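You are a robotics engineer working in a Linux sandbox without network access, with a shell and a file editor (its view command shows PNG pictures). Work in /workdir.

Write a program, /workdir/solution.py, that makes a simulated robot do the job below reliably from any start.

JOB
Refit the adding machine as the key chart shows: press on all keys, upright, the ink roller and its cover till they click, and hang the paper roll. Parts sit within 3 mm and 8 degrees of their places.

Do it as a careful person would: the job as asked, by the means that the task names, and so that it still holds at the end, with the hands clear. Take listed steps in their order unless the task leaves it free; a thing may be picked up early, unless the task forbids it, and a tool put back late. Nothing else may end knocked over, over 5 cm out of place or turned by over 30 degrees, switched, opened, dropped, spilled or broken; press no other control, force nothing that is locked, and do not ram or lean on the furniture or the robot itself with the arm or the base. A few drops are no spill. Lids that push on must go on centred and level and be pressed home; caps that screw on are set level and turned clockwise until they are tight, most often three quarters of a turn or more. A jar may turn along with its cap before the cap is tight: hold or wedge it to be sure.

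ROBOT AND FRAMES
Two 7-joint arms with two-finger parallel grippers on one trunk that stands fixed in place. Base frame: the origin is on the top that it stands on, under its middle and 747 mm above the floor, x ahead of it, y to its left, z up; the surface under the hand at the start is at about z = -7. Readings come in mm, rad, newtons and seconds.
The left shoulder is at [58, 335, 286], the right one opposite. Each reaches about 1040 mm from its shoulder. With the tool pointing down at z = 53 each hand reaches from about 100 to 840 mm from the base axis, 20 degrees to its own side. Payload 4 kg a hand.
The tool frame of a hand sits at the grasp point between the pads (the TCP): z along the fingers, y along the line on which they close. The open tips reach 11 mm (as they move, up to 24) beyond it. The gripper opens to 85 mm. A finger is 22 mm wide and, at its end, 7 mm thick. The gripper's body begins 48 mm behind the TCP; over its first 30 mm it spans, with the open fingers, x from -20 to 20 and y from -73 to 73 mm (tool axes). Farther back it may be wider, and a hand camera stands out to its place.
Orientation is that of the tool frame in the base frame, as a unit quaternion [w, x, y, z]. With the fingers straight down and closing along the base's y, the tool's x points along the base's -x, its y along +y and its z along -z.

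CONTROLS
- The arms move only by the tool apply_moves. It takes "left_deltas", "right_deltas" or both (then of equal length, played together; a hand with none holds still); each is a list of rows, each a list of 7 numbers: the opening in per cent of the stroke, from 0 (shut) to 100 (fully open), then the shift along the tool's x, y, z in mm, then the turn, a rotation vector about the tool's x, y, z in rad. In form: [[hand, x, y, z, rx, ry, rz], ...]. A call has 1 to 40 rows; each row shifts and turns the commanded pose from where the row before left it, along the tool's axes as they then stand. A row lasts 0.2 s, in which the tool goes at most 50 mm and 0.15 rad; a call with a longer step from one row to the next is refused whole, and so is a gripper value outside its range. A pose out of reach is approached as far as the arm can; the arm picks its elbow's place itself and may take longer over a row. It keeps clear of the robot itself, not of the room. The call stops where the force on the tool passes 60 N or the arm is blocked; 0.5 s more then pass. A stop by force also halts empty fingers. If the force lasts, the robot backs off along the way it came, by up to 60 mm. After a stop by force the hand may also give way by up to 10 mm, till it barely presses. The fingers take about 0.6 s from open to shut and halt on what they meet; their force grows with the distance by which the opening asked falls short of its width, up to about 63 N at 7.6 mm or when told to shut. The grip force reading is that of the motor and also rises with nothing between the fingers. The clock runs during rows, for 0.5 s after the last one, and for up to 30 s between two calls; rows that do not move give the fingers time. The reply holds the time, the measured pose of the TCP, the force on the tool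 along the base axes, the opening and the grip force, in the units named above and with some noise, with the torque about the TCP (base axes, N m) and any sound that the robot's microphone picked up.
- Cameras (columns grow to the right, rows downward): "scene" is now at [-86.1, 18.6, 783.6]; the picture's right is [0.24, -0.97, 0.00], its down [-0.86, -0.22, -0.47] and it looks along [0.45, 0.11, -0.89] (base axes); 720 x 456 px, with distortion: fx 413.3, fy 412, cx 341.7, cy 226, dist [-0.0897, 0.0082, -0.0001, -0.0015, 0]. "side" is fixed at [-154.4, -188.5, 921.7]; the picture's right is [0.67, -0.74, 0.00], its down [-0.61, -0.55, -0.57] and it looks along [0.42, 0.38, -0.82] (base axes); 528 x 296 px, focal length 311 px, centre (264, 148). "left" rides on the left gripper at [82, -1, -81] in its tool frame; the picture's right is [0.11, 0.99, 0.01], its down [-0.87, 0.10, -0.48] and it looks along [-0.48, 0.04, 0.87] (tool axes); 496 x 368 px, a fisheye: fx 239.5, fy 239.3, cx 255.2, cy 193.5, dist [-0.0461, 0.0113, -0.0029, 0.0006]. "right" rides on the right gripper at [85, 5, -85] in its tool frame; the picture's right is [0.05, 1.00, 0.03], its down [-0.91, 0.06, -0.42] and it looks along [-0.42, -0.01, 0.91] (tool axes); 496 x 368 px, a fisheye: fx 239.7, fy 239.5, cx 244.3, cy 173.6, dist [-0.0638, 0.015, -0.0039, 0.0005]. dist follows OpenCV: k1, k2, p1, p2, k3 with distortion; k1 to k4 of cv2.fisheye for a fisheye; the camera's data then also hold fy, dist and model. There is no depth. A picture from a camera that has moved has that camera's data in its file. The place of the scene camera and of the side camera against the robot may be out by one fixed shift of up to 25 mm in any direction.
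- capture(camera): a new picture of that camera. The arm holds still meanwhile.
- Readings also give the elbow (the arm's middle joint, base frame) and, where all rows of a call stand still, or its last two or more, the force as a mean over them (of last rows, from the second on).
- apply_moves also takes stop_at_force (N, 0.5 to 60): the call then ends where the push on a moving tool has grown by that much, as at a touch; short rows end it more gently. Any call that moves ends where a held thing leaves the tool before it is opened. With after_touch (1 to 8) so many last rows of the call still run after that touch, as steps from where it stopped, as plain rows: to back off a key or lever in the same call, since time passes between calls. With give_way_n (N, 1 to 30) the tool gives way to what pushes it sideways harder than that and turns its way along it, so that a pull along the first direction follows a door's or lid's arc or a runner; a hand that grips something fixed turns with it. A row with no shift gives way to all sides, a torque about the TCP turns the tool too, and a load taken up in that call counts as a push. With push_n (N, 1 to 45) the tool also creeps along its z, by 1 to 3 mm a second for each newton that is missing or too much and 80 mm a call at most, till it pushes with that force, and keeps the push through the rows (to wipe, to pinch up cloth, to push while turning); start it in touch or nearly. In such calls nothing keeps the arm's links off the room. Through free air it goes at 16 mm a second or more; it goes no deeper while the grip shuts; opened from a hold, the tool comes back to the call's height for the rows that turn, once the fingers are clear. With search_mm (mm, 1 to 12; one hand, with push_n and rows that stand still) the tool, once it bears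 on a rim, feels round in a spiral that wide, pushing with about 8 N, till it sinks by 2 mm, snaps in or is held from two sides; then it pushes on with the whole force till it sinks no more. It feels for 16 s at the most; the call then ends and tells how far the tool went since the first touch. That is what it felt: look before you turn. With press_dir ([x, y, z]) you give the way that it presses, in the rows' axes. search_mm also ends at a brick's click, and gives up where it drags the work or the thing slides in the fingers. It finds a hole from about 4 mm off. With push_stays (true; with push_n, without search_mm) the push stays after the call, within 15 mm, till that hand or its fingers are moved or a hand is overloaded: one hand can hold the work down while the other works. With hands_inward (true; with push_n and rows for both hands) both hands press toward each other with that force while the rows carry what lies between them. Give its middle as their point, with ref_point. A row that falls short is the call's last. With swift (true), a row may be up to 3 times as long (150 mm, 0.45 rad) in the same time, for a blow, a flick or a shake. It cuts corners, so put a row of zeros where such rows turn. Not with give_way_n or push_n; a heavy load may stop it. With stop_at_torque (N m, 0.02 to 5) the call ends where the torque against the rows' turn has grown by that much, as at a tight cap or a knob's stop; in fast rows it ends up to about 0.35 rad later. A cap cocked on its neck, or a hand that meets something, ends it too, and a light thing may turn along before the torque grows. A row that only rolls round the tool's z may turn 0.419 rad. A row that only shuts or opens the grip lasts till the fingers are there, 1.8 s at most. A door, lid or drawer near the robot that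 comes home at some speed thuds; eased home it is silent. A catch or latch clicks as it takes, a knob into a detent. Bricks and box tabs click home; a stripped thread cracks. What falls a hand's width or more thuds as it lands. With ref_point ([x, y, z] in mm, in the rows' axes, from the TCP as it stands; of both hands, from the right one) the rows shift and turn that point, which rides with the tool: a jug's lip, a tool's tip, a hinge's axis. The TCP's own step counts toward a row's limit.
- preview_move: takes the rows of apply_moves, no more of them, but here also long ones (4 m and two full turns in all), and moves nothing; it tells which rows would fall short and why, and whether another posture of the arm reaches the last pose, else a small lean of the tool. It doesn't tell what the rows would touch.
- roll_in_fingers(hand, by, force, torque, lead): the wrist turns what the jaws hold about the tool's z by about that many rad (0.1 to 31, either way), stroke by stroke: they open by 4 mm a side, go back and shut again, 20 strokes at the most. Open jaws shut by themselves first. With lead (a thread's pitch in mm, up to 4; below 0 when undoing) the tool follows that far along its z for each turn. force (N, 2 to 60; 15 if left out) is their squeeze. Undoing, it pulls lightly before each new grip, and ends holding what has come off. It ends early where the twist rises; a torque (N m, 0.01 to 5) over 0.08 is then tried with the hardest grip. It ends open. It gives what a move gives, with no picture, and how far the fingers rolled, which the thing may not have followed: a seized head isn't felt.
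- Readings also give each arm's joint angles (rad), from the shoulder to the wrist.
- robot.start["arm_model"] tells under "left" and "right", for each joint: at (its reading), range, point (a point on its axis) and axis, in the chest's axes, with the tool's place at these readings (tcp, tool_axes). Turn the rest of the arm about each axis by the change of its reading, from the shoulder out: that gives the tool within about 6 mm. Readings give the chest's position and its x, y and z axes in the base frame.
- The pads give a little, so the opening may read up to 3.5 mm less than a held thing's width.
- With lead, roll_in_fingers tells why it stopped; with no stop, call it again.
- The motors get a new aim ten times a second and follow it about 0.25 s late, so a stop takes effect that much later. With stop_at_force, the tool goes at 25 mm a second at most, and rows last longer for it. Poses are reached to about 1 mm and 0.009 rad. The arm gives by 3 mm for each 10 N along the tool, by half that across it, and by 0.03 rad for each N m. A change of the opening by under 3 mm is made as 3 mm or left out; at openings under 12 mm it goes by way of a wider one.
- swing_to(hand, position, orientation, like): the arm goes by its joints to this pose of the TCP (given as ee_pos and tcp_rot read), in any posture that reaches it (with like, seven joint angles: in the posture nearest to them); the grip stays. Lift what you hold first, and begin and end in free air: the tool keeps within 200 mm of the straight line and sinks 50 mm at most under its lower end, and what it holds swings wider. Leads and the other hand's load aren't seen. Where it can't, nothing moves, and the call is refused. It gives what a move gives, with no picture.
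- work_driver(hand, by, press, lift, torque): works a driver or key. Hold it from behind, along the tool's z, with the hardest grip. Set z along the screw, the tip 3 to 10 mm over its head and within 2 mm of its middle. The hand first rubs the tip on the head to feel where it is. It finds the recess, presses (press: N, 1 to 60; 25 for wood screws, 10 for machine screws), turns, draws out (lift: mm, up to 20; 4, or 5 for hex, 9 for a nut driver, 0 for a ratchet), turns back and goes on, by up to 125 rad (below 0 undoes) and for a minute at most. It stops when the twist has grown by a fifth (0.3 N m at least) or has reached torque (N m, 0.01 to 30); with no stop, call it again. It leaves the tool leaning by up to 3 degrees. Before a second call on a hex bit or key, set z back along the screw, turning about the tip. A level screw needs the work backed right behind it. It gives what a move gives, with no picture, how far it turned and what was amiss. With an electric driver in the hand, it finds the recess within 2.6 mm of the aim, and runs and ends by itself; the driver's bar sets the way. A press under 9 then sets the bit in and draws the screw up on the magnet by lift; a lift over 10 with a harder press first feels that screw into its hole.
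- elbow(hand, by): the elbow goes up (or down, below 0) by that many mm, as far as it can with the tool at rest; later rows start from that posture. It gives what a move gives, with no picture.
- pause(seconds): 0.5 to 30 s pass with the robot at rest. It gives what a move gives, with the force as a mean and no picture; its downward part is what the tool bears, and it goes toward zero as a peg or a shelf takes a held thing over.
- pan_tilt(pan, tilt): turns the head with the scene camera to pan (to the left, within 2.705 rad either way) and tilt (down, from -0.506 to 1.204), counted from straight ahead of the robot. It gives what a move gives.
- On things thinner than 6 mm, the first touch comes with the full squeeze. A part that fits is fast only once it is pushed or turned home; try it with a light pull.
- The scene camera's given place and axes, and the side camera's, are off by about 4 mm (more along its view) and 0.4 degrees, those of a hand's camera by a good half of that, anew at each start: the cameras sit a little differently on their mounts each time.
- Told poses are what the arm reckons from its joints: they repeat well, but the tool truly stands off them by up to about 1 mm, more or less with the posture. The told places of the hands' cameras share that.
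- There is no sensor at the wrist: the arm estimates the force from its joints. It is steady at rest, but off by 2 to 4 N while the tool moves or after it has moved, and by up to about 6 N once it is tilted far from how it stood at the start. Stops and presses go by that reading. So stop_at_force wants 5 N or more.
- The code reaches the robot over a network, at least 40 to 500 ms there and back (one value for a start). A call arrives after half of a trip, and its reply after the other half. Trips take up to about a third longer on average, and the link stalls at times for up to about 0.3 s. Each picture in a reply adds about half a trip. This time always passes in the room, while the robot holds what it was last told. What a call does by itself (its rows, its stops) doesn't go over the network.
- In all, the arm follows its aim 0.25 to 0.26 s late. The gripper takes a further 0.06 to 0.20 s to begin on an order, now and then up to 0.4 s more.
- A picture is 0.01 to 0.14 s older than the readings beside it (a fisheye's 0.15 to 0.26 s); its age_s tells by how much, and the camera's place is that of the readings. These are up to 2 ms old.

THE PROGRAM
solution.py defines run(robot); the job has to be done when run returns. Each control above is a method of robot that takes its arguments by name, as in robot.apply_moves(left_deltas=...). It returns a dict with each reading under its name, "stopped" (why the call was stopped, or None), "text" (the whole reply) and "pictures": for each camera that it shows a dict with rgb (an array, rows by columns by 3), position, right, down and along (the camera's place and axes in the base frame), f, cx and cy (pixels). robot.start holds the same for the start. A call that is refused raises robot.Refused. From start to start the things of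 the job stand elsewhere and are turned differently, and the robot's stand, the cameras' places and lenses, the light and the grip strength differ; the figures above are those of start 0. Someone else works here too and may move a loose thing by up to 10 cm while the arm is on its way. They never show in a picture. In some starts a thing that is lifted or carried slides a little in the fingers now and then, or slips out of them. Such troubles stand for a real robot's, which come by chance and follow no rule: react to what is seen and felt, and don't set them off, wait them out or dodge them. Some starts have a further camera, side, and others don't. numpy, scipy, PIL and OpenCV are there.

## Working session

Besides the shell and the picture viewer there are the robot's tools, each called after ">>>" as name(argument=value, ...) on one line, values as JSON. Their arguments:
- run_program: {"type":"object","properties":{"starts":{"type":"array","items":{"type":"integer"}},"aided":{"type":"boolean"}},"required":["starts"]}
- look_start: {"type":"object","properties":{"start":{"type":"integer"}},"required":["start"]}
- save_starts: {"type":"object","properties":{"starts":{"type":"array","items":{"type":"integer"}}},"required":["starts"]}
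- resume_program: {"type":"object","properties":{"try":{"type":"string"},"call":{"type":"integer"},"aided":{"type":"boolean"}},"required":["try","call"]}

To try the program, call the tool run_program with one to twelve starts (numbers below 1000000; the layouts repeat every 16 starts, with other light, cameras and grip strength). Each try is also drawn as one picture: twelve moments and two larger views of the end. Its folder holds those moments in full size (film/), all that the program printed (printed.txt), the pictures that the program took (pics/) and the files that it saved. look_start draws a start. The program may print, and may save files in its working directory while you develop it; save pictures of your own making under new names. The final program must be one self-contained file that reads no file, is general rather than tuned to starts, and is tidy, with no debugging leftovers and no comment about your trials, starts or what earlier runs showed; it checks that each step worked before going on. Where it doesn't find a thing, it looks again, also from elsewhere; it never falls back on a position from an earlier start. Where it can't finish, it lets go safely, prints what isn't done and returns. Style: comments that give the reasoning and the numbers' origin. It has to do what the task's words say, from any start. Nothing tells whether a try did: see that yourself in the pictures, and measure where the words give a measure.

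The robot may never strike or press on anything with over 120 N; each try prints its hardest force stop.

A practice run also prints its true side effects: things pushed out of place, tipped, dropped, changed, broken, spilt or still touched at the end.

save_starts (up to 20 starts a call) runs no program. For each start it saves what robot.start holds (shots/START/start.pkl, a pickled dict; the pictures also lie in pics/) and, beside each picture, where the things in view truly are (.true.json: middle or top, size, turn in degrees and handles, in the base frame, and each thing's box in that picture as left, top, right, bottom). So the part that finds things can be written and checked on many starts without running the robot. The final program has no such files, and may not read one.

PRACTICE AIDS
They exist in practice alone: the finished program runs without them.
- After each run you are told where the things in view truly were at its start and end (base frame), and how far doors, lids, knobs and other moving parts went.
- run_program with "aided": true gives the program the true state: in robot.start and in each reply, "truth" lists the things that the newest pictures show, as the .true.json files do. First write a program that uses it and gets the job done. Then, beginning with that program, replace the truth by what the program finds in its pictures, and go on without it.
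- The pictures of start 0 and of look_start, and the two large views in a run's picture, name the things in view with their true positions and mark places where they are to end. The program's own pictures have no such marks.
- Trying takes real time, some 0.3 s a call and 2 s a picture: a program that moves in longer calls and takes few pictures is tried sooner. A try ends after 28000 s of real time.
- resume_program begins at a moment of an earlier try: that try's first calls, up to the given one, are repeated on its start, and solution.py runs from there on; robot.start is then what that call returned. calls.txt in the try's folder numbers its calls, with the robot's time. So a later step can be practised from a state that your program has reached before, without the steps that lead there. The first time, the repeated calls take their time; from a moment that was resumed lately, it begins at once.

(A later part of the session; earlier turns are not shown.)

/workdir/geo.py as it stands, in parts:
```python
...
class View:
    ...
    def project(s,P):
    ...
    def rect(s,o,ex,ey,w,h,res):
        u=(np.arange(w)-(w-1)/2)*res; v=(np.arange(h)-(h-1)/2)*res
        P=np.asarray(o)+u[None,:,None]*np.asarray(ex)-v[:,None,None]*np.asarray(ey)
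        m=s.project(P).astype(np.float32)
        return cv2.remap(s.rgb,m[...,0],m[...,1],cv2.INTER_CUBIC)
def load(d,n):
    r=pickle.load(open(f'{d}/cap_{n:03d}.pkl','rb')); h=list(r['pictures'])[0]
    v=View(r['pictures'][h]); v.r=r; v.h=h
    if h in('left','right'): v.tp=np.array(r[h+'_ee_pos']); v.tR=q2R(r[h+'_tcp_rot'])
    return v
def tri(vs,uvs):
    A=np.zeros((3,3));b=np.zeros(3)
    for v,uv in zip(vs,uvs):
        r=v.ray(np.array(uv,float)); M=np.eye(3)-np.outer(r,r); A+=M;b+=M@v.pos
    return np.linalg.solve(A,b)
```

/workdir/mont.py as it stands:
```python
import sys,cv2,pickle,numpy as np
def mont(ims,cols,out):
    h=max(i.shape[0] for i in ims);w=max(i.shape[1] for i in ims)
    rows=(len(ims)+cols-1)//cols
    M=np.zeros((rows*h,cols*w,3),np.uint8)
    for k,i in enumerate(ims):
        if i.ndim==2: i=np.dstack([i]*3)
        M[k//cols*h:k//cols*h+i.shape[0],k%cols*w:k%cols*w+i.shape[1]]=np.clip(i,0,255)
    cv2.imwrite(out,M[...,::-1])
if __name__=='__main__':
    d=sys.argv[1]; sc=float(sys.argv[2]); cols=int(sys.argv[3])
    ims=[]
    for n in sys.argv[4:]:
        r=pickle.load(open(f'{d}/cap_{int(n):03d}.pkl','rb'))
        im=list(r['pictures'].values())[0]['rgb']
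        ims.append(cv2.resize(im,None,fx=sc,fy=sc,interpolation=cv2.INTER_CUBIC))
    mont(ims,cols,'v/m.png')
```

```bash
cd /workdir; sed -e "s/'stopped': None, //; s/'clock': //" runs/005_start0/log.txt | cut -c1-250 | head -130
```

```text
go right [ 400 -300  250] err [-0.2 -0.4 -0.3] [-0.004  0.002  0.004] None [] q [0.098, 0.147, 0.019, 1.897, -0.007, 1.1, 3.063] F [0.3, -1.0, 1.4] clock 2.8 rt 1.4
grip 19 19.4 0.0 [-0.2, -0.1, 0.1]
go left [425 380  60] err [ 0.  -0.7 -0.1] [-0.002  0.002 -0.004] None [] q [0.038, 0.55, 0.237, 2.105, -0.25, 0.515, -2.761] F [0.4, 0.5, 0.5] clock 6.9 rt 1.2
 pause [425.2, 379.8, 60.3] [0.0, -0.002, 1.0, 0.0] [0.3, 0.4, 0.6]
 pause [425.2, 379.8, 60.3] [0.0, -0.002, 1.0, 0.0] [0.3, 0.5, 0.6]
 rel [0, 0, 0] [425.1, 379.8, 60.3] [0.3, 0.4, 0.5] 19.4 {9.8, "left joints allow a turn about the tool's z of": [6.283, -1.222]}
 rel [0, 0, 0] [425.2, 379.8, 60.3] [0.4, 0.4, 0.6] 19.4 {10.6, "left joints allow a turn about the tool's z of": [6.283, -1.222]}
 rel [0.3, 0, 0] [425.1, 379.8, 60.3] [0.3, 0.3, 0.4] 19.4 {11.4, "left joints allow a turn about the tool's z of": [6.283, -1.222]}
 rel [0.3, 0, 0] [425.2, 379.8, 60.3] [0.4, 0.4, 0.5] 19.4 {12.2, "left joints allow a turn about the tool's z of": [6.283, -1.222]}
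 rel [0.3, 0, 0] [426.0, 380.1, 60.2] [0.1, 0.5, 0.4] 19.4 {13.0, "left joints allow a turn about the tool's z of": [6.283, -1.222]}
 rel [-0.3, 0, 0] [426.0, 380.1, 60.2] [0.0, 0.5, 0.4] 19.4 {13.8, "left joints allow a turn about the tool's z of": [6.283, -1.222]}
 rel [-0.3, 0, 0] [424.9, 379.7, 60.2] [0.0, 0.1, 0.5] 19.4 {14.6, "left joints allow a turn about the tool's z of": [6.283, -1.222]}
 rel [-0.3, 0, 0] [425.0, 379.8, 60.3] [0.0, 0.0, 0.5] 19.4 {15.4, "left joints allow a turn about the tool's z of": [6.283, -1.222]}
 rel [0, 0, -28] [424.8, 380.1, 32.0] [1.9, 1.0, -0.7] 19.4 {16.2, "left joints allow a turn about the tool's z of": [6.283, -1.222]}
 rel [0, 0, -1] [424.3, 380.1, 31.0] [2.0, 0.3, -0.8] 19.4 {17.4, "left joints allow a turn about the tool's z of": [6.283, -1.222]}
 rel [0, 0, -1] [424.3, 380.1, 29.9] [1.9, 1.1, -0.5] 19.4 {18.6, "left joints allow a turn about the tool's z of": [6.283, -1.222]}
 rel [0, 0, -1] [424.4, 379.9, 28.9] [1.5, 1.5, -0.4] 19.4 {19.9, "left joints allow a turn about the tool's z of": [6.283, -1.222]}
 rel [0, 0, -1] [424.3, 379.9, 27.9] [1.3, 1.4, -0.5] 19.4 {21.0, "left joints allow a turn about the tool's z of": [6.283, -1.222]}
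 rel [0, 0, -1] [424.4, 380.1, 26.8] [1.6, 0.5, -0.7] 19.4 {22.2, "left joints allow a turn about the tool's z of": [6.283, -1.222]}
 rel [0, 0, -1] [424.6, 380.0, 25.9] [1.5, 0.7, -0.9] 19.4 {23.4, "left joints allow a turn about the tool's z of": [6.283, -1.222]}
 rel [0, 0, -1] [424.5, 380.1, 24.7] [1.2, 0.9, -0.9] 19.4 {24.6, "left joints allow a turn about the tool's z of": [6.283, -1.222]}
 rel [0, 0, -1] [424.5, 380.1, 24.7] [0.7, 0.9, 1.8] 19.4 {25.8, "left joints allow a turn about the tool's z of": [6.283, -1.222]}
 rel [0, 0, -1] [424.5, 380.1, 24.7] [0.1, 0.8, 4.2] 19.4 {27.0, "left joints allow a turn about the tool's z of": [6.283, -1.222]}
 rel [0, 0, -1] [424.5, 380.1, 24.7] [-0.3, 0.8, 6.6] 19.4 {28.2, "left joints allow a turn about the tool's z of": [6.283, -1.222]}
 rel [0, 0, -1] [424.5, 380.1, 24.7] [-0.8, 0.7, 9.1] 19.4 {29.4, "left joints allow a turn about the tool's z of": [6.283, -1.222]}
 rel [0, 0, -1] [424.5, 380.1, 24.6] [-1.4, 0.7, 11.5] 19.4 {30.6, "left joints allow a turn about the tool's z of": [6.283, -1.222]}
 rel [0, 0, -1] [424.5, 380.2, 24.6] [-1.9, 0.7, 13.9] 19.4 {31.8, "left joints allow a turn about the tool's z of": [6.283, -1.222]}
 rel [0, 0, 15] [425.2, 379.4, 34.5] [0.7, 1.0, -2.3] 19.4 {32.7, "left joints allow a turn about the tool's z of": [6.283, -1.222]}
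 rel [0, 0, -20] [425.3, 379.6, 25.0] [0.0, 1.3, -1.4] 19.4 {'stopped': "stopped in row 1 (left hand): the force on the tool changed by as much as was asked; the commanded pose now lies on the row's line, as far along as the tool got", 34.0, "left jo
 pause [425.4, 379.6, 25.0] [0.0, -0.002, 1.0, 0.0] [0.0, 1.2, -1.8]
 rel [0, 0, 0] [425.4, 379.7, 25.0] [0.1, 1.2, -1.9] 19.4 {35.9, "left joints allow a turn about the tool's z of": [6.283, -1.222]}
 rel [0, 0, 40] [425.1, 379.7, 65.2] [0.7, 0.4, 0.0] 19.4 {36.7, "left joints allow a turn about the tool's z of": [6.283, -1.222]}
go left [381. 437.  70.] err [-0.2 -0.4 -0.3] [ 0.002 -0.004  0.005] None [] q [-0.148, 0.482, 0.237, 2.196, -0.243, 0.485, -2.475] F [0.6, 1.0, -2.5] clock 37.7 rt 0.5
 pause [381.0, 436.6, 69.5] [0.0, 0.045, 0.999, 0.001] [0.6, 0.9, -2.6]
cap 0 left rt 0.6
go left [381.  437.   32.5] err [ 0.1  1.1 -0.2] [-0.002  0.     0.003] None [] q [-0.185, 0.583, 0.192, 2.217, -0.295, 0.365, -2.429] F [0.8, 1.7, -0.5] clock 39.7 rt 0.5
 pause [381.2, 437.8, 32.7] [0.0, 0.045, 0.999, 0.001] [1.1, 1.5, -0.5]
cap 1 left rt 0.7
grip 0 19.4 62.5 [1.3, 1.6, -0.2]
 pause [381.1, 437.8, 32.7] [0.0, 0.045, 0.999, 0.001] [1.2, 1.5, -0.1]
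cap 2 left rt 0.7
go left [381. 437. 100.] err [-0.1 -0.3  0.2] [ 0.002 -0.     0.003] None [] q [-0.124, 0.407, 0.262, 2.162, -0.187, 0.593, -2.531] F [0.9, 0.2, -1.4] clock 44.8 rt 1.3
 pause [380.8, 436.8, 99.7] [-0.001, 0.045, 0.999, -0.001] [1.0, -0.2, -1.3]
cap 3 left rt 0.7
go left [336.9 196.7 100. ] err [ 1.  -0.4  1.1] [-0.002 -0.004  0.   ] None [] q [0.463, 0.354, 0.023, 2.248, -0.016, 0.536, -2.686] F [1.0, 0.3, -0.5] clock 48.0 rt 2.3
 pause [337.7, 196.9, 101.0] [0.001, 0.426, 0.905, -0.001] [1.2, 0.3, -0.5]
cap 4 left rt 0.8
go left [336.9 196.7  61.8] err [ 0.5  0.  -0.1] [ 0.    -0.004 -0.003] None [] q [0.459, 0.463, 0.023, 2.292, -0.033, 0.384, -2.669] F [0.1, 1.7, -0.9] clock 49.9 rt 0.9
 pause [337.4, 196.9, 61.6] [0.001, 0.426, 0.905, -0.001] [0.1, 1.6, -0.8]
cap 5 left rt 0.7
 rel [0, 0, -1] [337.4, 197.0, 60.5] [0.2, 1.3, -0.9] 18.6 {52.4, "left joints allow a turn about the tool's z of": [6.283, -1.571]}
 rel [0, 0, -1] [337.3, 196.7, 59.6] [-0.1, 1.0, -0.7] 18.6 {53.6, "left joints allow a turn about the tool's z of": [6.283, -1.571]}
 rel [0, 0, -1] [337.5, 196.8, 58.7] [-0.4, 1.1, -1.1] 18.6 {54.8, "left joints allow a turn about the tool's z of": [6.283, -1.571]}
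 rel [0, 0, -1] [337.4, 196.9, 57.5] [0.3, 1.3, -1.1] 18.6 {56.0, "left joints allow a turn about the tool's z of": [6.283, -1.571]}
 rel [0, 0, -1] [337.7, 196.8, 57.4] [0.4, 1.4, 1.4] 18.6 {57.2, "left joints allow a turn about the tool's z of": [6.283, -1.571]}
 rel [0, 0, -1] [337.8, 196.8, 57.3] [-0.2, 1.7, 4.2] 18.6 {58.4, "left joints allow a turn about the tool's z of": [6.283, -1.571]}
 rel [0, 0, -1] [337.8, 196.8, 57.3] [-0.8, 2.0, 6.9] 18.6 {59.6, "left joints allow a turn about the tool's z of": [6.283, -1.571]}
 rel [0, 0, -1] [337.8, 196.8, 57.2] [-1.3, 2.2, 9.5] 18.6 {60.8, "left joints allow a turn about the tool's z of": [6.283, -1.571]}
 rel [0, 0, -1] [337.8, 196.8, 57.2] [-1.3, 2.2, 9.6] 18.6 {62.0, "left joints allow a turn about the tool's z of": [6.283, -1.571]}
 rel [0, 0, -1] [337.7, 196.7, 56.5] [-1.5, 1.9, 12.8] 18.6 {63.1, "left joints allow a turn about the tool's z of": [6.283, -1.571], 'heard': 'snap'}
 rel [0, 0, -1] [337.7, 196.7, 56.5] [-2.0, 2.0, 15.4] 18.6 {64.3, "left joints allow a turn about the tool's z of": [6.283, -1.571]}
 rel [0, 0, -1] [337.7, 196.7, 56.4] [-2.2, 2.1, 17.8] 18.6 {65.5, "left joints allow a turn about the tool's z of": [6.283, -1.571]}
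 rel [0, 0, -1] [337.7, 196.6, 56.4] [-2.8, 2.5, 20.7] 18.6 {66.7, "left joints allow a turn about the tool's z of": [6.283, -1.571]}
 rel [0, 0, -1] [337.7, 196.6, 56.4] [-3.1, 2.5, 23.4] 18.6 {67.9, "left joints allow a turn about the tool's z of": [6.283, -1.571]}
 rel [0, 0, -1] [337.7, 196.6, 56.4] [-3.6, 2.8, 26.0] 18.6 {69.1, "left joints allow a turn about the tool's z of": [6.283, -1.571]}
 rel [0, 0, -1] [337.7, 196.6, 56.4] [-3.6, 2.8, 26.1] 18.6 {70.3, "left joints allow a turn about the tool's z of": [6.283, -1.571]}
 rel [0, 0, -1] [337.8, 196.6, 56.4] [-4.0, 3.0, 28.6] 18.6 {71.5, "left joints allow a turn about the tool's z of": [6.283, -1.571]}
 rel [0, 0, -1] [337.8, 196.6, 56.4] [-4.3, 3.3, 31.2] 18.6 {72.7, "left joints allow a turn about the tool's z of": [6.283, -1.571]}
 rel [0, 0, -1] [337.8, 196.6, 56.4] [-4.8, 3.4, 33.9] 18.6 {73.8, "left joints allow a turn about the tool's z of": [6.283, -1.571]}
 rel [0, 0, -1] [337.8, 196.6, 56.4] [-5.3, 3.7, 36.6] 18.6 {75.0, "left joints allow a turn about the tool's z of": [6.283, -1.571]}
cap 6 left rt 0.9
grip 23 22.8 0.2 [0.4, 1.6, -0.2]
 pause [337.7, 196.9, 56.1] [0.001, 0.425, 0.905, 0.0] [0.5, 1.6, -0.2]
 rel [0, 0, 30] [337.2, 195.9, 71.9] [-0.1, 1.0, -0.3] 22.8 {79.0, "left joints allow a turn about the tool's z of": [6.283, -1.571]}
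 pause [337.3, 196.0, 71.5] [0.001, 0.425, 0.905, 0.0] [-0.1, 1.2, -0.2]
cap 7 left rt 0.8
 rel [0, 0, 40] [337.9, 196.1, 112.4] [0.1, 0.0, -1.5] 22.8 {81.0, "left joints allow a turn about the tool's z of": [6.283, -1.745]}
go left [360. 379.  70.] err [ 1.  -0.7  0. ] [0.    0.002 0.01 ] None [] q [-0.01, 0.436, 0.195, 2.295, -0.199, 0.426, -2.536] F [0.5, 1.2, -0.6] clock 83.4 rt 1.3
 pause [361.0, 378.3, 69.9] [-0.001, 0.118, 0.993, 0.0] [0.6, 1.0, -0.7]
cap 8 left rt 0.6
go left [360.  379.   32.5] err [ 0.  -0.2 -0.6] [ 0.     0.002 -0.001] None [] q [-0.059, 0.552, 0.14, 2.325, -0.26, 0.281, -2.487] F [0.2, 1.5, -1.0] clock 85.4 rt 0.5
 pause [359.8, 378.8, 32.2] [-0.001, 0.113, 0.994, 0.0] [0.6, 1.6, -0.9]
cap 9 left rt 0.6
grip 0 19.4 62.4 [0.7, 1.4, -0.9]
 pause [359.8, 378.8, 32.2] [-0.001, 0.113, 0.994, 0.0] [0.7, 1.5, -0.9]
cap 10 left rt 0.6
go left [360. 379. 100.] err [ 0.8  0.6 -0.6] [ 0.     0.002 -0.001] None [] q [0.045, 0.358, 0.267, 2.264, -0.182, 0.539, -2.552] F [0.9, -0.2, -0.2] clock 91.0 rt 2.6
 pause [360.7, 379.6, 99.5] [-0.001, 0.113, 0.994, 0.0] [0.8, -0.2, -0.2]
cap 11 left rt 0.6
go left [281.7 183.6 100. ] err [-0.8  0.3 -0.4] [0.001 0.002 0.   ] None [] q [0.625, 0.291, 0.054, 2.374, -0.033, 0.478, -2.801] F [1.3, 0.3, -0.8] clock 94.1 rt 2.8
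 pause [281.2, 184.3, 99.7] [-0.001, 0.426, 0.905, 0.0] [1.2, 0.3, -0.9]
cap 12 left rt 0.7
go left [281.7 183.6  61.8] err [ 1.2 -0.6  1.5] [-0.004 -0.    -0.003] None [] q [0.649, 0.41, 0.086, 2.414, -0.099, 0.319, -2.738] F [3.4, 2.1, 1.8] clock 96.1 rt 1.2
 pause [283.1, 183.4, 62.4] [0.001, 0.426, 0.905, 0.002] [3.5, 3.5, 1.8]
cap 13 left rt 0.8
 rel [0, 0, -1] [283.2, 183.8, 62.0] [2.9, 3.3, 1.9] 18.6 {98.5, "left joints allow a turn about the tool's z of": [6.283, -1.571]}
 rel [0, 0, -1] [283.2, 183.9, 61.8] [2.7, 5.4, 4.7] 18.6 {99.7, "left joints allow a turn about the tool's z of": [6.283, -1.571]}
 rel [0, 0, -1] [283.3, 184.3, 58.5] [3.6, 4.4, 0.2] 18.6 {100.9, "left joints allow a turn about the tool's z of": [6.283, -1.571]}
 rel [0, 0, -1] [282.9, 183.8, 57.7] [3.4, 3.9, -0.4] 18.6 {102.1, "left joints allow a turn about the tool's z of": [6.283, -1.571]}
 rel [0, 0, -1] [282.9, 184.0, 56.5] [3.4, 4.2, 0.0] 18.6 {103.3, "left joints allow a turn about the tool's z of": [6.283, -1.571]}
 rel [0, 0, -1] [282.9, 184.0, 56.4] [3.2, 4.6, 2.6] 18.6 {104.5, "left joints allow a turn about the tool's z of": [6.283, -1.571]}
 rel [0, 0, -1] [282.9, 184.0, 56.3] [2.7, 4.8, 5.3] 18.6 {105.6, "left joints allow a turn about the tool's z of": [6.283, -1.571]}
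 rel [0, 0, -1] [282.9, 184.0, 56.3] [2.3, 4.9, 8.2] 18.6 {106.8, "left joints allow a turn about the tool's z of": [6.283, -1.571]}
 rel [0, 0, -1] [282.9, 184.0, 56.2] [2.0, 5.3, 11.1] 18.6 {108.0, "left joints allow a turn about the tool's z of": [6.283, -1.571]}
 rel [0, 0, -1] [282.9, 184.0, 56.2] [1.9, 5.2, 11.2] 18.6 {109.2, "left joints allow a turn about the tool's z of": [6.283, -1.571]}
 rel [0, 0, -1] [282.5, 184.1, 55.5] [1.9, 5.3, 11.7] 18.6 {110.4, "left joints allow a turn about the tool's z of": [6.283, -1.571], 'heard': 'snap'}
 rel [0, 0, -1] [282.5, 184.1, 55.5] [1.8, 5.6, 14.3] 18.6 {111.6, "left joints allow a turn about the tool's z of": [6.283, -1.571]}
 rel [0, 0, -1] [282.5, 184.1, 55.5] [1.6, 5.8, 17.1] 18.6 {112.8, "left joints allow a turn about the tool's z of": [6.283, -1.571]}
 rel [0, 0, -1] [282.5, 184.1, 55.5] [1.2, 6.0, 20.0] 18.6 {114.0, "left joints allow a turn about the tool's z of": [6.283, -1.571]}
 rel [0, 0, -1] [282.5, 184.1, 55.4] [0.9, 6.1, 22.9] 18.6 {115.2, "left joints allow a turn about the tool's z of": [6.283, -1.571]}
 rel [0, 0, -1] [282.5, 184.1, 55.4] [0.6, 6.5, 25.7] 18.6 {116.3, "left joints allow a turn about the tool's z of": [6.283, -1.571]}
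 rel [0, 0, -1] [282.5, 184.1, 55.4] [0.2, 6.7, 28.6] 18.6 {117.5, "left joints allow a turn about the tool's z of": [6.283, -1.571]}
 rel [0, 0, -1] [282.5, 184.0, 55.4] [0.1, 6.9, 31.4] 18.6 {118.7, "left joints allow a turn about the tool's z of": [6.283, -1.571]}
 rel [0, 0, -1] [282.5, 184.0, 55.4] [-0.2, 7.1, 34.3] 18.6 {119.9, "left joints allow a turn about the tool's z of": [6.283, -1.571]}
 rel [0, 0, -1] [282.5, 184.0, 55.4] [-0.7, 7.3, 37.1] 18.6 {121.1, "left joints allow a turn about the tool's z of": [6.283, -1.571]}
cap 14 left rt 1.0
grip 23 23.2 0.1 [1.7, 0.9, -0.8]
 pause [282.5, 184.1, 55.4] [0.0, 0.426, 0.905, 0.001] [1.6, 1.0, -0.7]
 rel [0, 0, 30] [282.0, 183.6, 72.1] [0.4, 0.1, -1.6] 23.2 {124.9, "left joints allow a turn about the tool's z of": [6.283, -1.571]}
 pause [282.1, 183.4, 72.1] [-0.001, 0.426, 0.905, 0.001] [0.2, 0.1, -1.6]
cap 15 left rt 0.5
 rel [0, 0, 40] [281.9, 183.0, 111.4] [1.7, 0.2, -2.4] 23.2 {126.9, "left joints allow a turn about the tool's z of": [6.283, -1.92]}
go left [356. 479.  70.] err [ 0.9 -0.7  1. ] [0.004 0.003 0.003] None [] q [-0.138, 0.49, 0.44, 2.215, -0.422, 0.517, -2.583] F [-0.3, 0.9, -0.7] clock 130.0 rt 1.6
 pause [356.9, 478.2, 70.8] [-0.001, -0.172, 0.985, -0.002] [-0.3, 1.0, -0.6]
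cap 16 left rt 0.5
go left [356.  479.   32.5] err [0.1 0.6 0.2] [ 0.001 -0.006  0.003] None [] q [-0.223, 0.586, 0.337, 2.246, -0.525, 0.377, -2.485] F [1.6, 0.5, -0.3] clock 132.0 rt 0.5
 pause [356.0, 478.9, 32.2] [0.003, -0.172, 0.985, 0.0] [1.0, 0.6, -0.5]
cap 17 left rt 0.5
grip 0 19.4 62.4 [0.8, 0.2, 0.1]
 pause [356.1, 479.6, 32.4] [0.002, -0.173, 0.985, 0.0] [0.7, 0.2, 0.0]
```

```bash
cd /workdir; sed -E -e "s/'stopped': None, //; s/'clock': [0-9.]*//; s/, \"left joints allow[^]]*\]//" runs/005_start0/log.txt | tail -n +137 | grep -v -E "^cap|pause" | cut -c1-230; python3 - <<'EOF'
from geo import *
ims=[cv2.resize(load('runs/005_start0',i).rgb[170:340,150:340],None,fx=2.4,fy=2.4,interpolation=cv2.INTER_CUBIC) for i in (1,3,5,6,13,14,19,31)]
mont(ims,4,'v/m.png')
EOF
```

```text
go left [244.8 151.3  61.8] err [0.3 0.7 0.3] [-0.002  0.001 -0.004] None [] q [0.955, 0.407, 0.244, 2.45, -0.314, 0.307, -2.693] F [0.4, 1.0, -1.9] clock 143.6 rt 1.3
 rel [0, 0, -1] [244.9, 151.9, 61.4] [0.4, 1.4, -2.0] 19.4 {}
 rel [0, 0, -1] [245.0, 151.9, 60.2] [0.7, 1.4, -1.6] 19.4 {}
 rel [0, 0, -1] [245.2, 151.9, 58.9] [0.7, 1.4, -1.4] 19.4 {}
 rel [0, 0, -1] [244.9, 152.1, 58.1] [0.2, 1.1, -1.3] 19.4 {}
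 rel [0, 0, -1] [244.9, 151.7, 57.3] [-0.1, 0.7, -1.2] 19.4 {}
 rel [0, 0, -1] [244.9, 151.6, 57.1] [-0.5, 0.6, 2.1] 19.4 {}
 rel [0, 0, -1] [244.9, 151.6, 57.0] [-0.9, 1.2, 5.4] 19.4 {}
 rel [0, 0, -1] [244.9, 151.6, 56.9] [-1.2, 1.3, 8.6] 19.4 {}
 rel [0, 0, -1] [244.9, 151.7, 56.8] [-1.5, 1.8, 11.4] 19.4 {}
 rel [0, 0, -1] [244.9, 151.7, 56.8] [-1.5, 1.7, 11.4] 19.4 {}
 rel [0, 0, -1] [244.5, 152.1, 55.8] [-2.3, 2.6, 12.5] 19.4 {, 'heard': 'snap'}
 rel [0, 0, -1] [244.5, 152.1, 55.8] [-2.1, 4.9, 18.7] 19.4 {}
 rel [0, 0, -1] [244.5, 152.1, 55.8] [-2.5, 3.1, 21.2] 19.4 {}
 rel [0, 0, -1] [244.5, 152.1, 55.8] [-2.7, 5.4, 24.7] 19.4 {}
 rel [0, 0, -1] [244.5, 152.1, 55.8] [-3.0, 3.6, 27.3] 19.4 {}
 rel [0, 0, -1] [244.5, 152.1, 55.8] [-3.2, 6.0, 31.0] 19.4 {}
 rel [0, 0, -1] [244.5, 152.1, 55.8] [-3.4, 4.1, 33.4] 19.4 {}
 rel [0, 0, -1] [244.5, 152.1, 55.8] [-3.7, 4.4, 36.5] 19.4 {}
grip 23 23.2 0.8 [-0.1, 4.0, -0.4]
 rel [0, 0, 30] [244.9, 151.7, 74.4] [-0.7, 0.6, -1.2] 23.2 {}
 rel [0, 0, 40] [245.0, 152.3, 114.7] [0.6, 1.2, -0.8] 23.2 {}
go left [470. 349.  70.] err [ 1.7 -0.6 -0.4] [-0.    -0.002  0.003] None [] q [0.271, 0.611, 0.454, 1.962, -0.424, 0.661, -2.302] F [0.2, 1.7, -1.0] clock 174.6 rt 0.8
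go left [470.  349.   32.5] err [-0.4  0.1  0.4] [ 0.001  0.006 -0.004] None [] q [0.232, 0.688, 0.405, 1.983, -0.478, 0.571, -2.26] F [0.9, 0.6, 0.9] clock 176.6 rt 0.3
grip 0 18.6 62.2 [1.6, 0.3, 1.3]
go left [470. 349. 100.] err [0.8 0.3 0.3] [ 0.002 -0.     0.005] None [] q [0.304, 0.553, 0.504, 1.937, -0.386, 0.747, -2.33] F [0.5, 0.3, -1.5] clock 181.8 rt 1.3
go left [264.6 202.  100. ] err [-0.1  0.  -0.1] [-0.003  0.004 -0.003] None [] q [0.906, 0.262, 0.417, 2.45, -0.227, 0.463, -2.56] F [0.8, 2.0, -0.7] clock 185.0 rt 1.8
go left [264.6 202.   61.8] err [-1.3 -1.3  2.1] [-0.005  0.013  0.005] stopped in row 1 (left hand): the force on the tool passed its limit at 60 N (the readings are from after the stop); the commanded pose is now the measured on
 rel [0, 0, -1] [263.1, 200.6, 63.1] [0.2, 0.7, 0.6] 18.6 {, 'stops so far': '1, the hardest at 60 N'}
 rel [0, 0, -1] [263.0, 200.3, 62.7] [0.0, 0.3, 1.6] 18.6 {, 'stops so far': '1, the hardest at 60 N'}
 rel [0, 0, -1] [262.7, 200.2, 60.6] [-0.6, 1.0, 0.3] 18.6 {, 'stops so far': '1, the hardest at 60 N'}
 rel [0, 0, -1] [263.0, 200.2, 59.6] [0.3, 2.2, -0.7] 18.6 {, 'stops so far': '1, the hardest at 60 N'}
 rel [0, 0, -1] [263.0, 200.2, 59.6] [0.6, 2.6, -0.6] 18.6 {, 'stops so far': '1, the hardest at 60 N'}
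 rel [0, 0, -1] [263.0, 200.5, 58.2] [0.3, 0.4, 0.0] 18.6 {, 'stops so far': '1, the hardest at 60 N'}
 rel [0, 0, -1] [262.8, 200.4, 57.7] [0.4, 2.1, 1.9] 18.6 {, 'stops so far': '1, the hardest at 60 N'}
 rel [0, 0, -1] [262.8, 200.3, 57.6] [0.0, 2.5, 6.7] 18.6 {, 'stops so far': '1, the hardest at 60 N'}
 rel [0, 0, -1] [262.9, 200.2, 57.6] [0.1, 2.4, 6.7] 18.6 {, 'stops so far': '1, the hardest at 60 N'}
 rel [0, 0, -1] [262.8, 200.5, 57.5] [-0.5, 1.1, 9.7] 18.6 {, 'stops so far': '1, the hardest at 60 N'}
 rel [0, 0, -1] [262.7, 200.0, 56.7] [0.3, 2.4, 10.6] 18.6 {, 'heard': 'snap', 'stops so far': '1, the hardest at 60 N'}
 rel [0, 0, -1] [262.7, 200.1, 56.7] [0.3, 1.2, 13.1] 18.6 {, 'stops so far': '1, the hardest at 60 N'}
 rel [0, 0, -1] [262.7, 200.1, 56.7] [-0.1, 1.2, 16.4] 18.6 {, 'stops so far': '1, the hardest at 60 N'}
 rel [0, 0, -1] [262.7, 200.1, 56.7] [-0.2, 1.4, 19.6] 18.6 {, 'stops so far': '1, the hardest at 60 N'}
 rel [0, 0, -1] [262.7, 200.1, 56.7] [-0.6, 1.6, 23.0] 18.6 {, 'stops so far': '1, the hardest at 60 N'}
 rel [0, 0, -1] [262.7, 200.2, 56.7] [-0.9, 1.8, 26.3] 18.6 {, 'stops so far': '1, the hardest at 60 N'}
 rel [0, 0, -1] [262.7, 200.2, 56.7] [-1.1, 1.8, 29.5] 18.6 {, 'stops so far': '1, the hardest at 60 N'}
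 rel [0, 0, -1] [262.7, 200.2, 56.7] [-1.4, 2.1, 32.8] 18.6 {, 'stops so far': '1, the hardest at 60 N'}
 rel [0, 0, -1] [262.7, 200.2, 56.7] [-1.4, 2.3, 35.5] 19.4 {, 'stops so far': '1, the hardest at 60 N'}
grip 23 22.8 0.0 [1.1, 0.8, 0.4]
 rel [0, 0, 30] [263.5, 201.4, 75.2] [0.5, 1.1, -1.4] 22.8 {, 'stops so far': '1, the hardest at 60 N'}
 rel [0, 0, 40] [263.8, 200.7, 115.0] [1.1, 1.1, -0.8] 22.8 {, 'stops so far': '1, the hardest at 60 N'}
```

View /workdir/v/m.png

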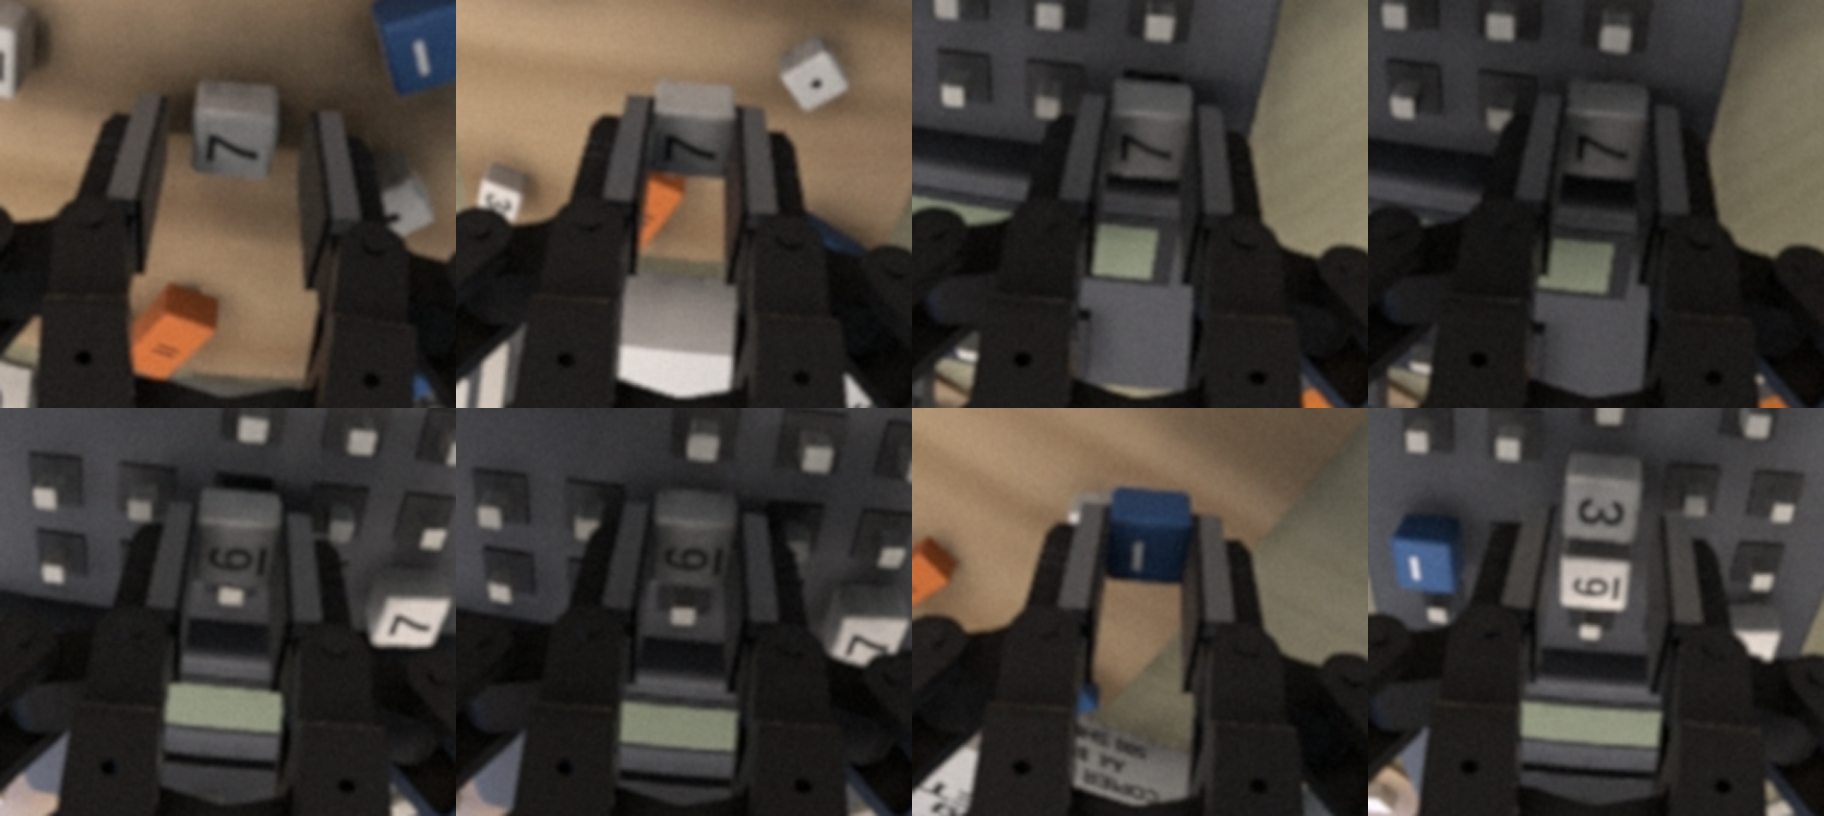

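```bash
cd /workdir; cat > t3.py <<'EOF'
from geo import *
import json,glob
ims=[]
for i in [3,5,8,9,10,11,2,15]:
    d=pickle.load(open(f'shots/{i}/start.pkl','rb')); v=View(d['pictures']['scene'])
    im=v.rect([300,100,-5],[0,-1,0],[1,0,0],470,300,3).copy()
    for y in range(-600,801,200): u=int(234.5-(y-100)/3); im[::5,u%470]=(255,0,0); cv2.putText(im,str(y),(u,295),0,.35,(255,255,0))
    for x in range(0,701,200): w=int(149.5-(x-300)/3); im[w,::5]=(255,0,0); cv2.putText(im,str(x),(0,w),0,.35,(255,255,0))
    cv2.putText(im,str(i),(440,20),0,.6,(255,255,0))
    ims.append(im)
mont(ims,4,'v/m.png')
EOF
python3 t3.py
```

```text
(no output)
```

View /workdir/v/m.png

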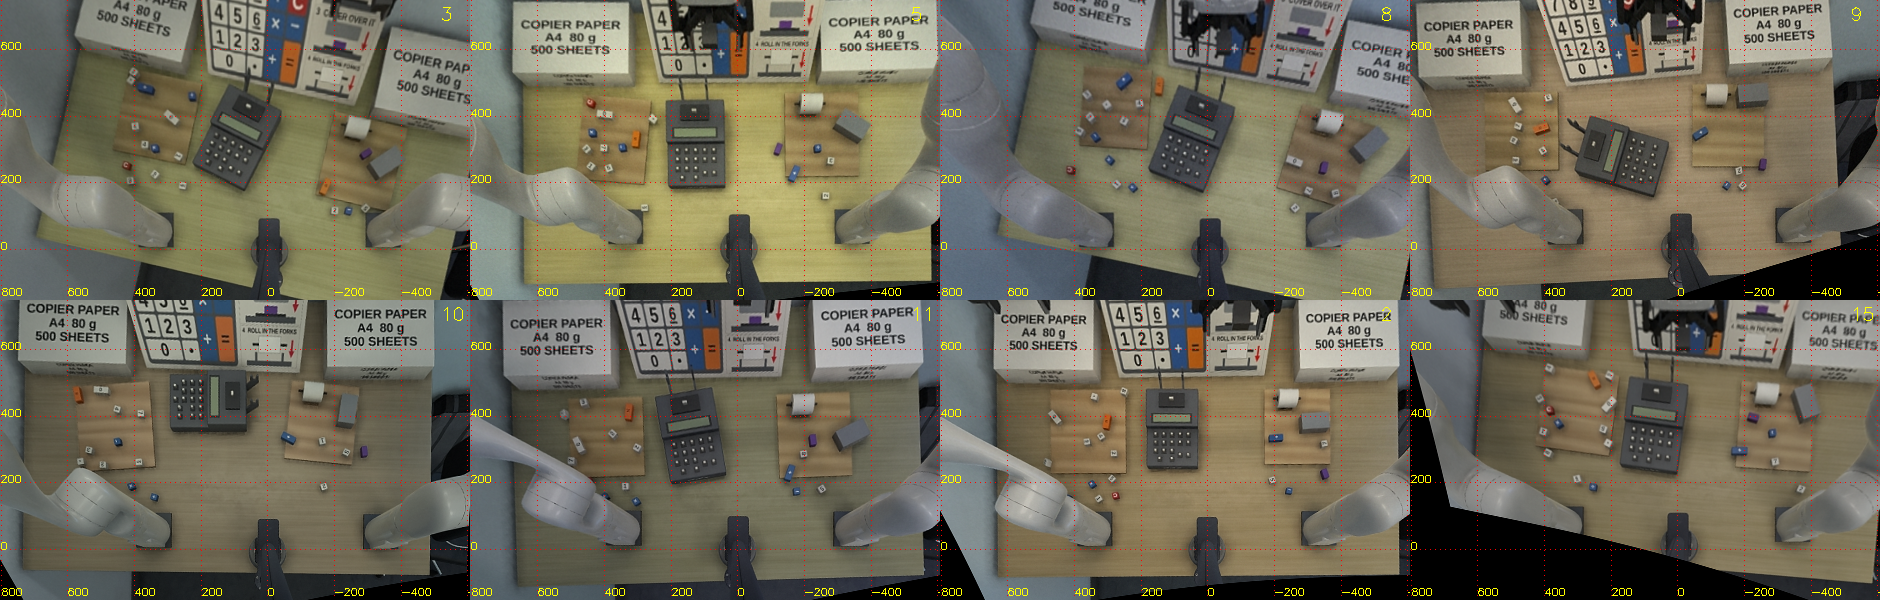

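View /workdir/runs/005_start0/film.png

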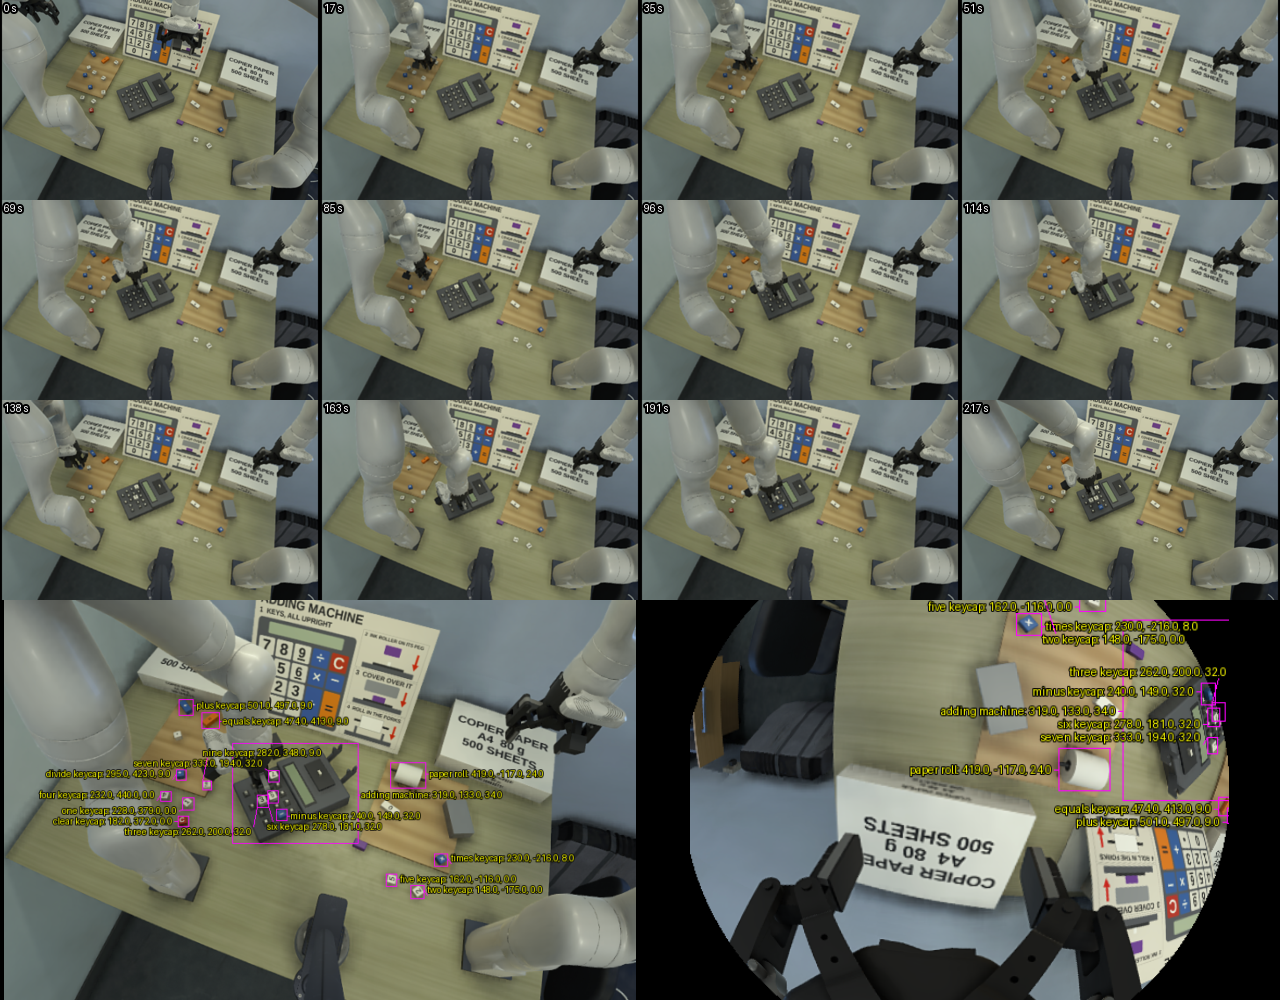

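```bash
cd /workdir; python3 - <<'EOF'
from geo import *
v=load('runs/004_start0',20)
a=cv2.resize(v.rgb[0:200,250:520],None,fx=3,fy=3,interpolation=cv2.INTER_CUBIC)
d=pickle.load(open(f'shots/13/start.pkl','rb'))
b=cv2.resize(d['pictures']['scene']['rgb'][0:200,250:520],None,fx=3,fy=3,interpolation=cv2.INTER_CUBIC)
c=cv2.resize(d['pictures']['side']['rgb'][0:200,230:500],None,fx=3,fy=3,interpolation=cv2.INTER_CUBIC)
e=cv2.resize(d['pictures']['right']['rgb'],None,fx=1.6,fy=1.6,interpolation=cv2.INTER_CUBIC)
mont([a,b,c,e],2,'v/m.png')
EOF
```

```text
(no output)
```

View /workdir/v/m.png

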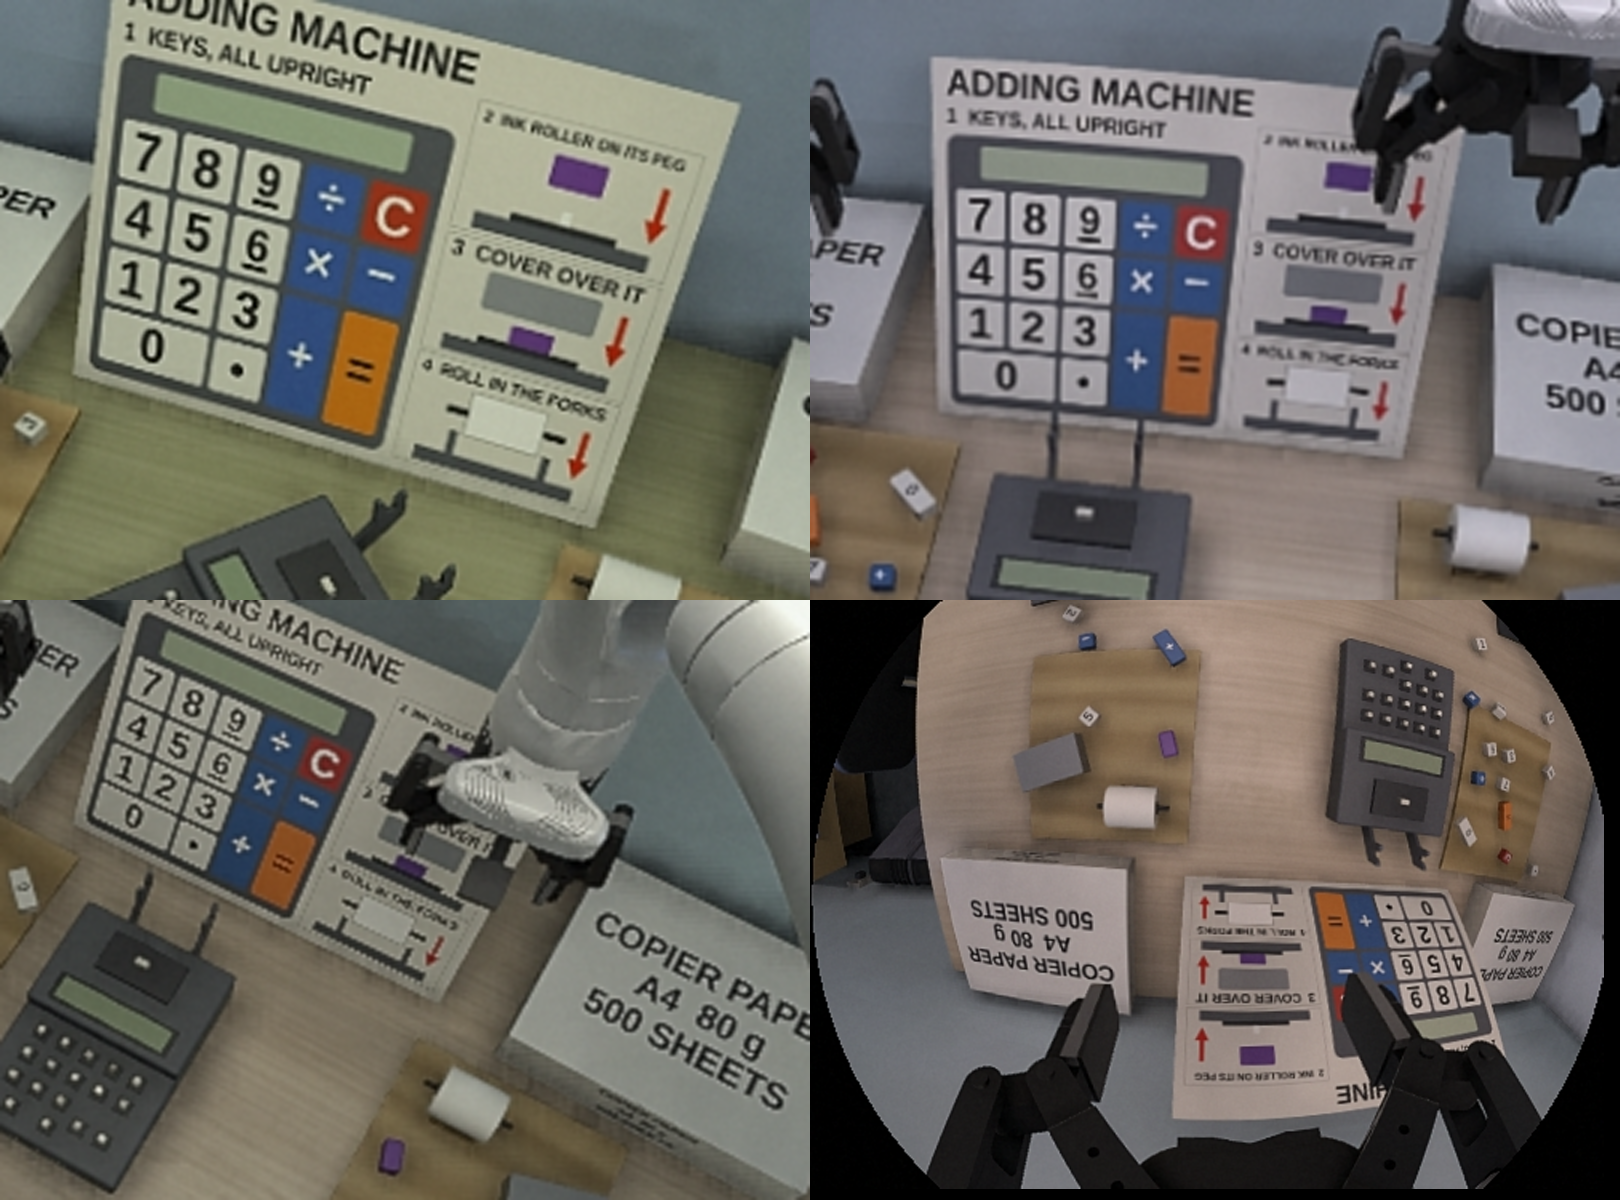

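```bash
cd /workdir; python3 - <<'EOF'
from geo import *
np.set_printoptions(precision=1,suppress=True)
d=pickle.load(open(f'shots/13/start.pkl','rb'))['pictures']
s=View(d['scene']); r=View(d['right'])
S=lambda x,y:((x-810+.5)/3-.5+250,(y+.5)/3-.5); Rr=lambda x,y:((x-810+.5)/1.6-.5,(y-600+.5)/1.6-.5)
P={}
for n,a,b in [('BL',(939,411),(1447,876)),('BR',(1404,457),(1185,877)),('roller top',(1346,177),(1257,1055)),('C',(1200,232),None),('=',(1189,365),(1337,919)),('7',(980,214),(1457,989)),('ream TL front',(1481,440),(1131,857)),('ream BL front',(1480,483),(1135,850)),('ream TL back',(1493,265),(1131,1013)),('axle L',(1436,538),(1168,808)),('axle R',(1538,547),(1097,806))]:
    if b: P[n]=tri([s,r],[S(*a),Rr(*b)]); print(n,P[n], s.project(P[n])-S(*a))
ex=P['BR']-P['BL']; ex[2]=0; print(np.linalg.norm(ex)); ex/=np.linalg.norm(ex); up=P['roller top']-P['BR']; up-=ex*(up@ex); up/=np.linalg.norm(up); print(ex.round(3).tolist(),up.round(3).tolist(),np.degrees(np.arcsin(up[2])))
n=np.cross(ex,up)
for nm,a in [('TL',(932,57)),('C',(1200,232)),('=',(1189,365)),('7',(980,214)),('0',(1006,376)),('.',(1083,382)),('9',(1090,224)),('-',(1196,283)),('+',(1136,361)),('lcdTL',(981,146)),('lcdBR',(1207,197))]:
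    ray=s.ray(np.array(S(*a))); X=s.pos+ray*((P['BL']-s.pos)@n)/(ray@n); print(nm,np.array([(X-P['BL'])@ex,(X-P['BL'])@up]),X)
EOF
```

```text
BL [505.7 183.9  32.3] [3.  5.7]
BR [ 475.5 -195.3   56.9] [-0.9 -0.5]
roller top [ 588.  -128.8  227. ] [0.2 4.8]
= [523.5 -21.8  93.1] [1.3 2.3]
7 [620.3 153.4 145.2] [1.1 6.4]
ream TL front [ 426.5 -231.7  143.6] [-0.3 -0. ]
ream BL front [ 436.6 -246.1   78.4] [-2.  -0.4]
ream TL back [ 527.6 -231.3  219.7] [-0.7 -0.4]
axle L [ 397.4 -211.9   57.7] [-2.1 -0.6]
axle R [ 390.7 -290.6   59.2] [-3.  -0.1]
380.4604498116778
[-0.079, -0.997, 0.0] [0.53, -0.042, 0.847] 57.86994242951391
TL [-10.6 292.3] [661.5 182.2 279.8]
C [199.2 179.4] [585.  -22.2 184.3]
= [200.   73.9] [529.  -18.6  94.9]
7 [ 27.1 179.4] [598.7 149.4 184.2]
0 [49.8 50.3] [528.5 132.1  75. ]
. [114.3  51.2] [523.8  67.8  75.7]
9 [113.8 178.2] [591.2  62.9 183.2]
- [199.6 140.1] [564.2 -21.  151. ]
+ [156.8  73. ] [532.   24.5  94.1]
lcdTL [ 27.4 230.4] [625.7 146.9 227.4]
lcdBR [202.1 205.9] [598.9 -26.2 206.7]
```

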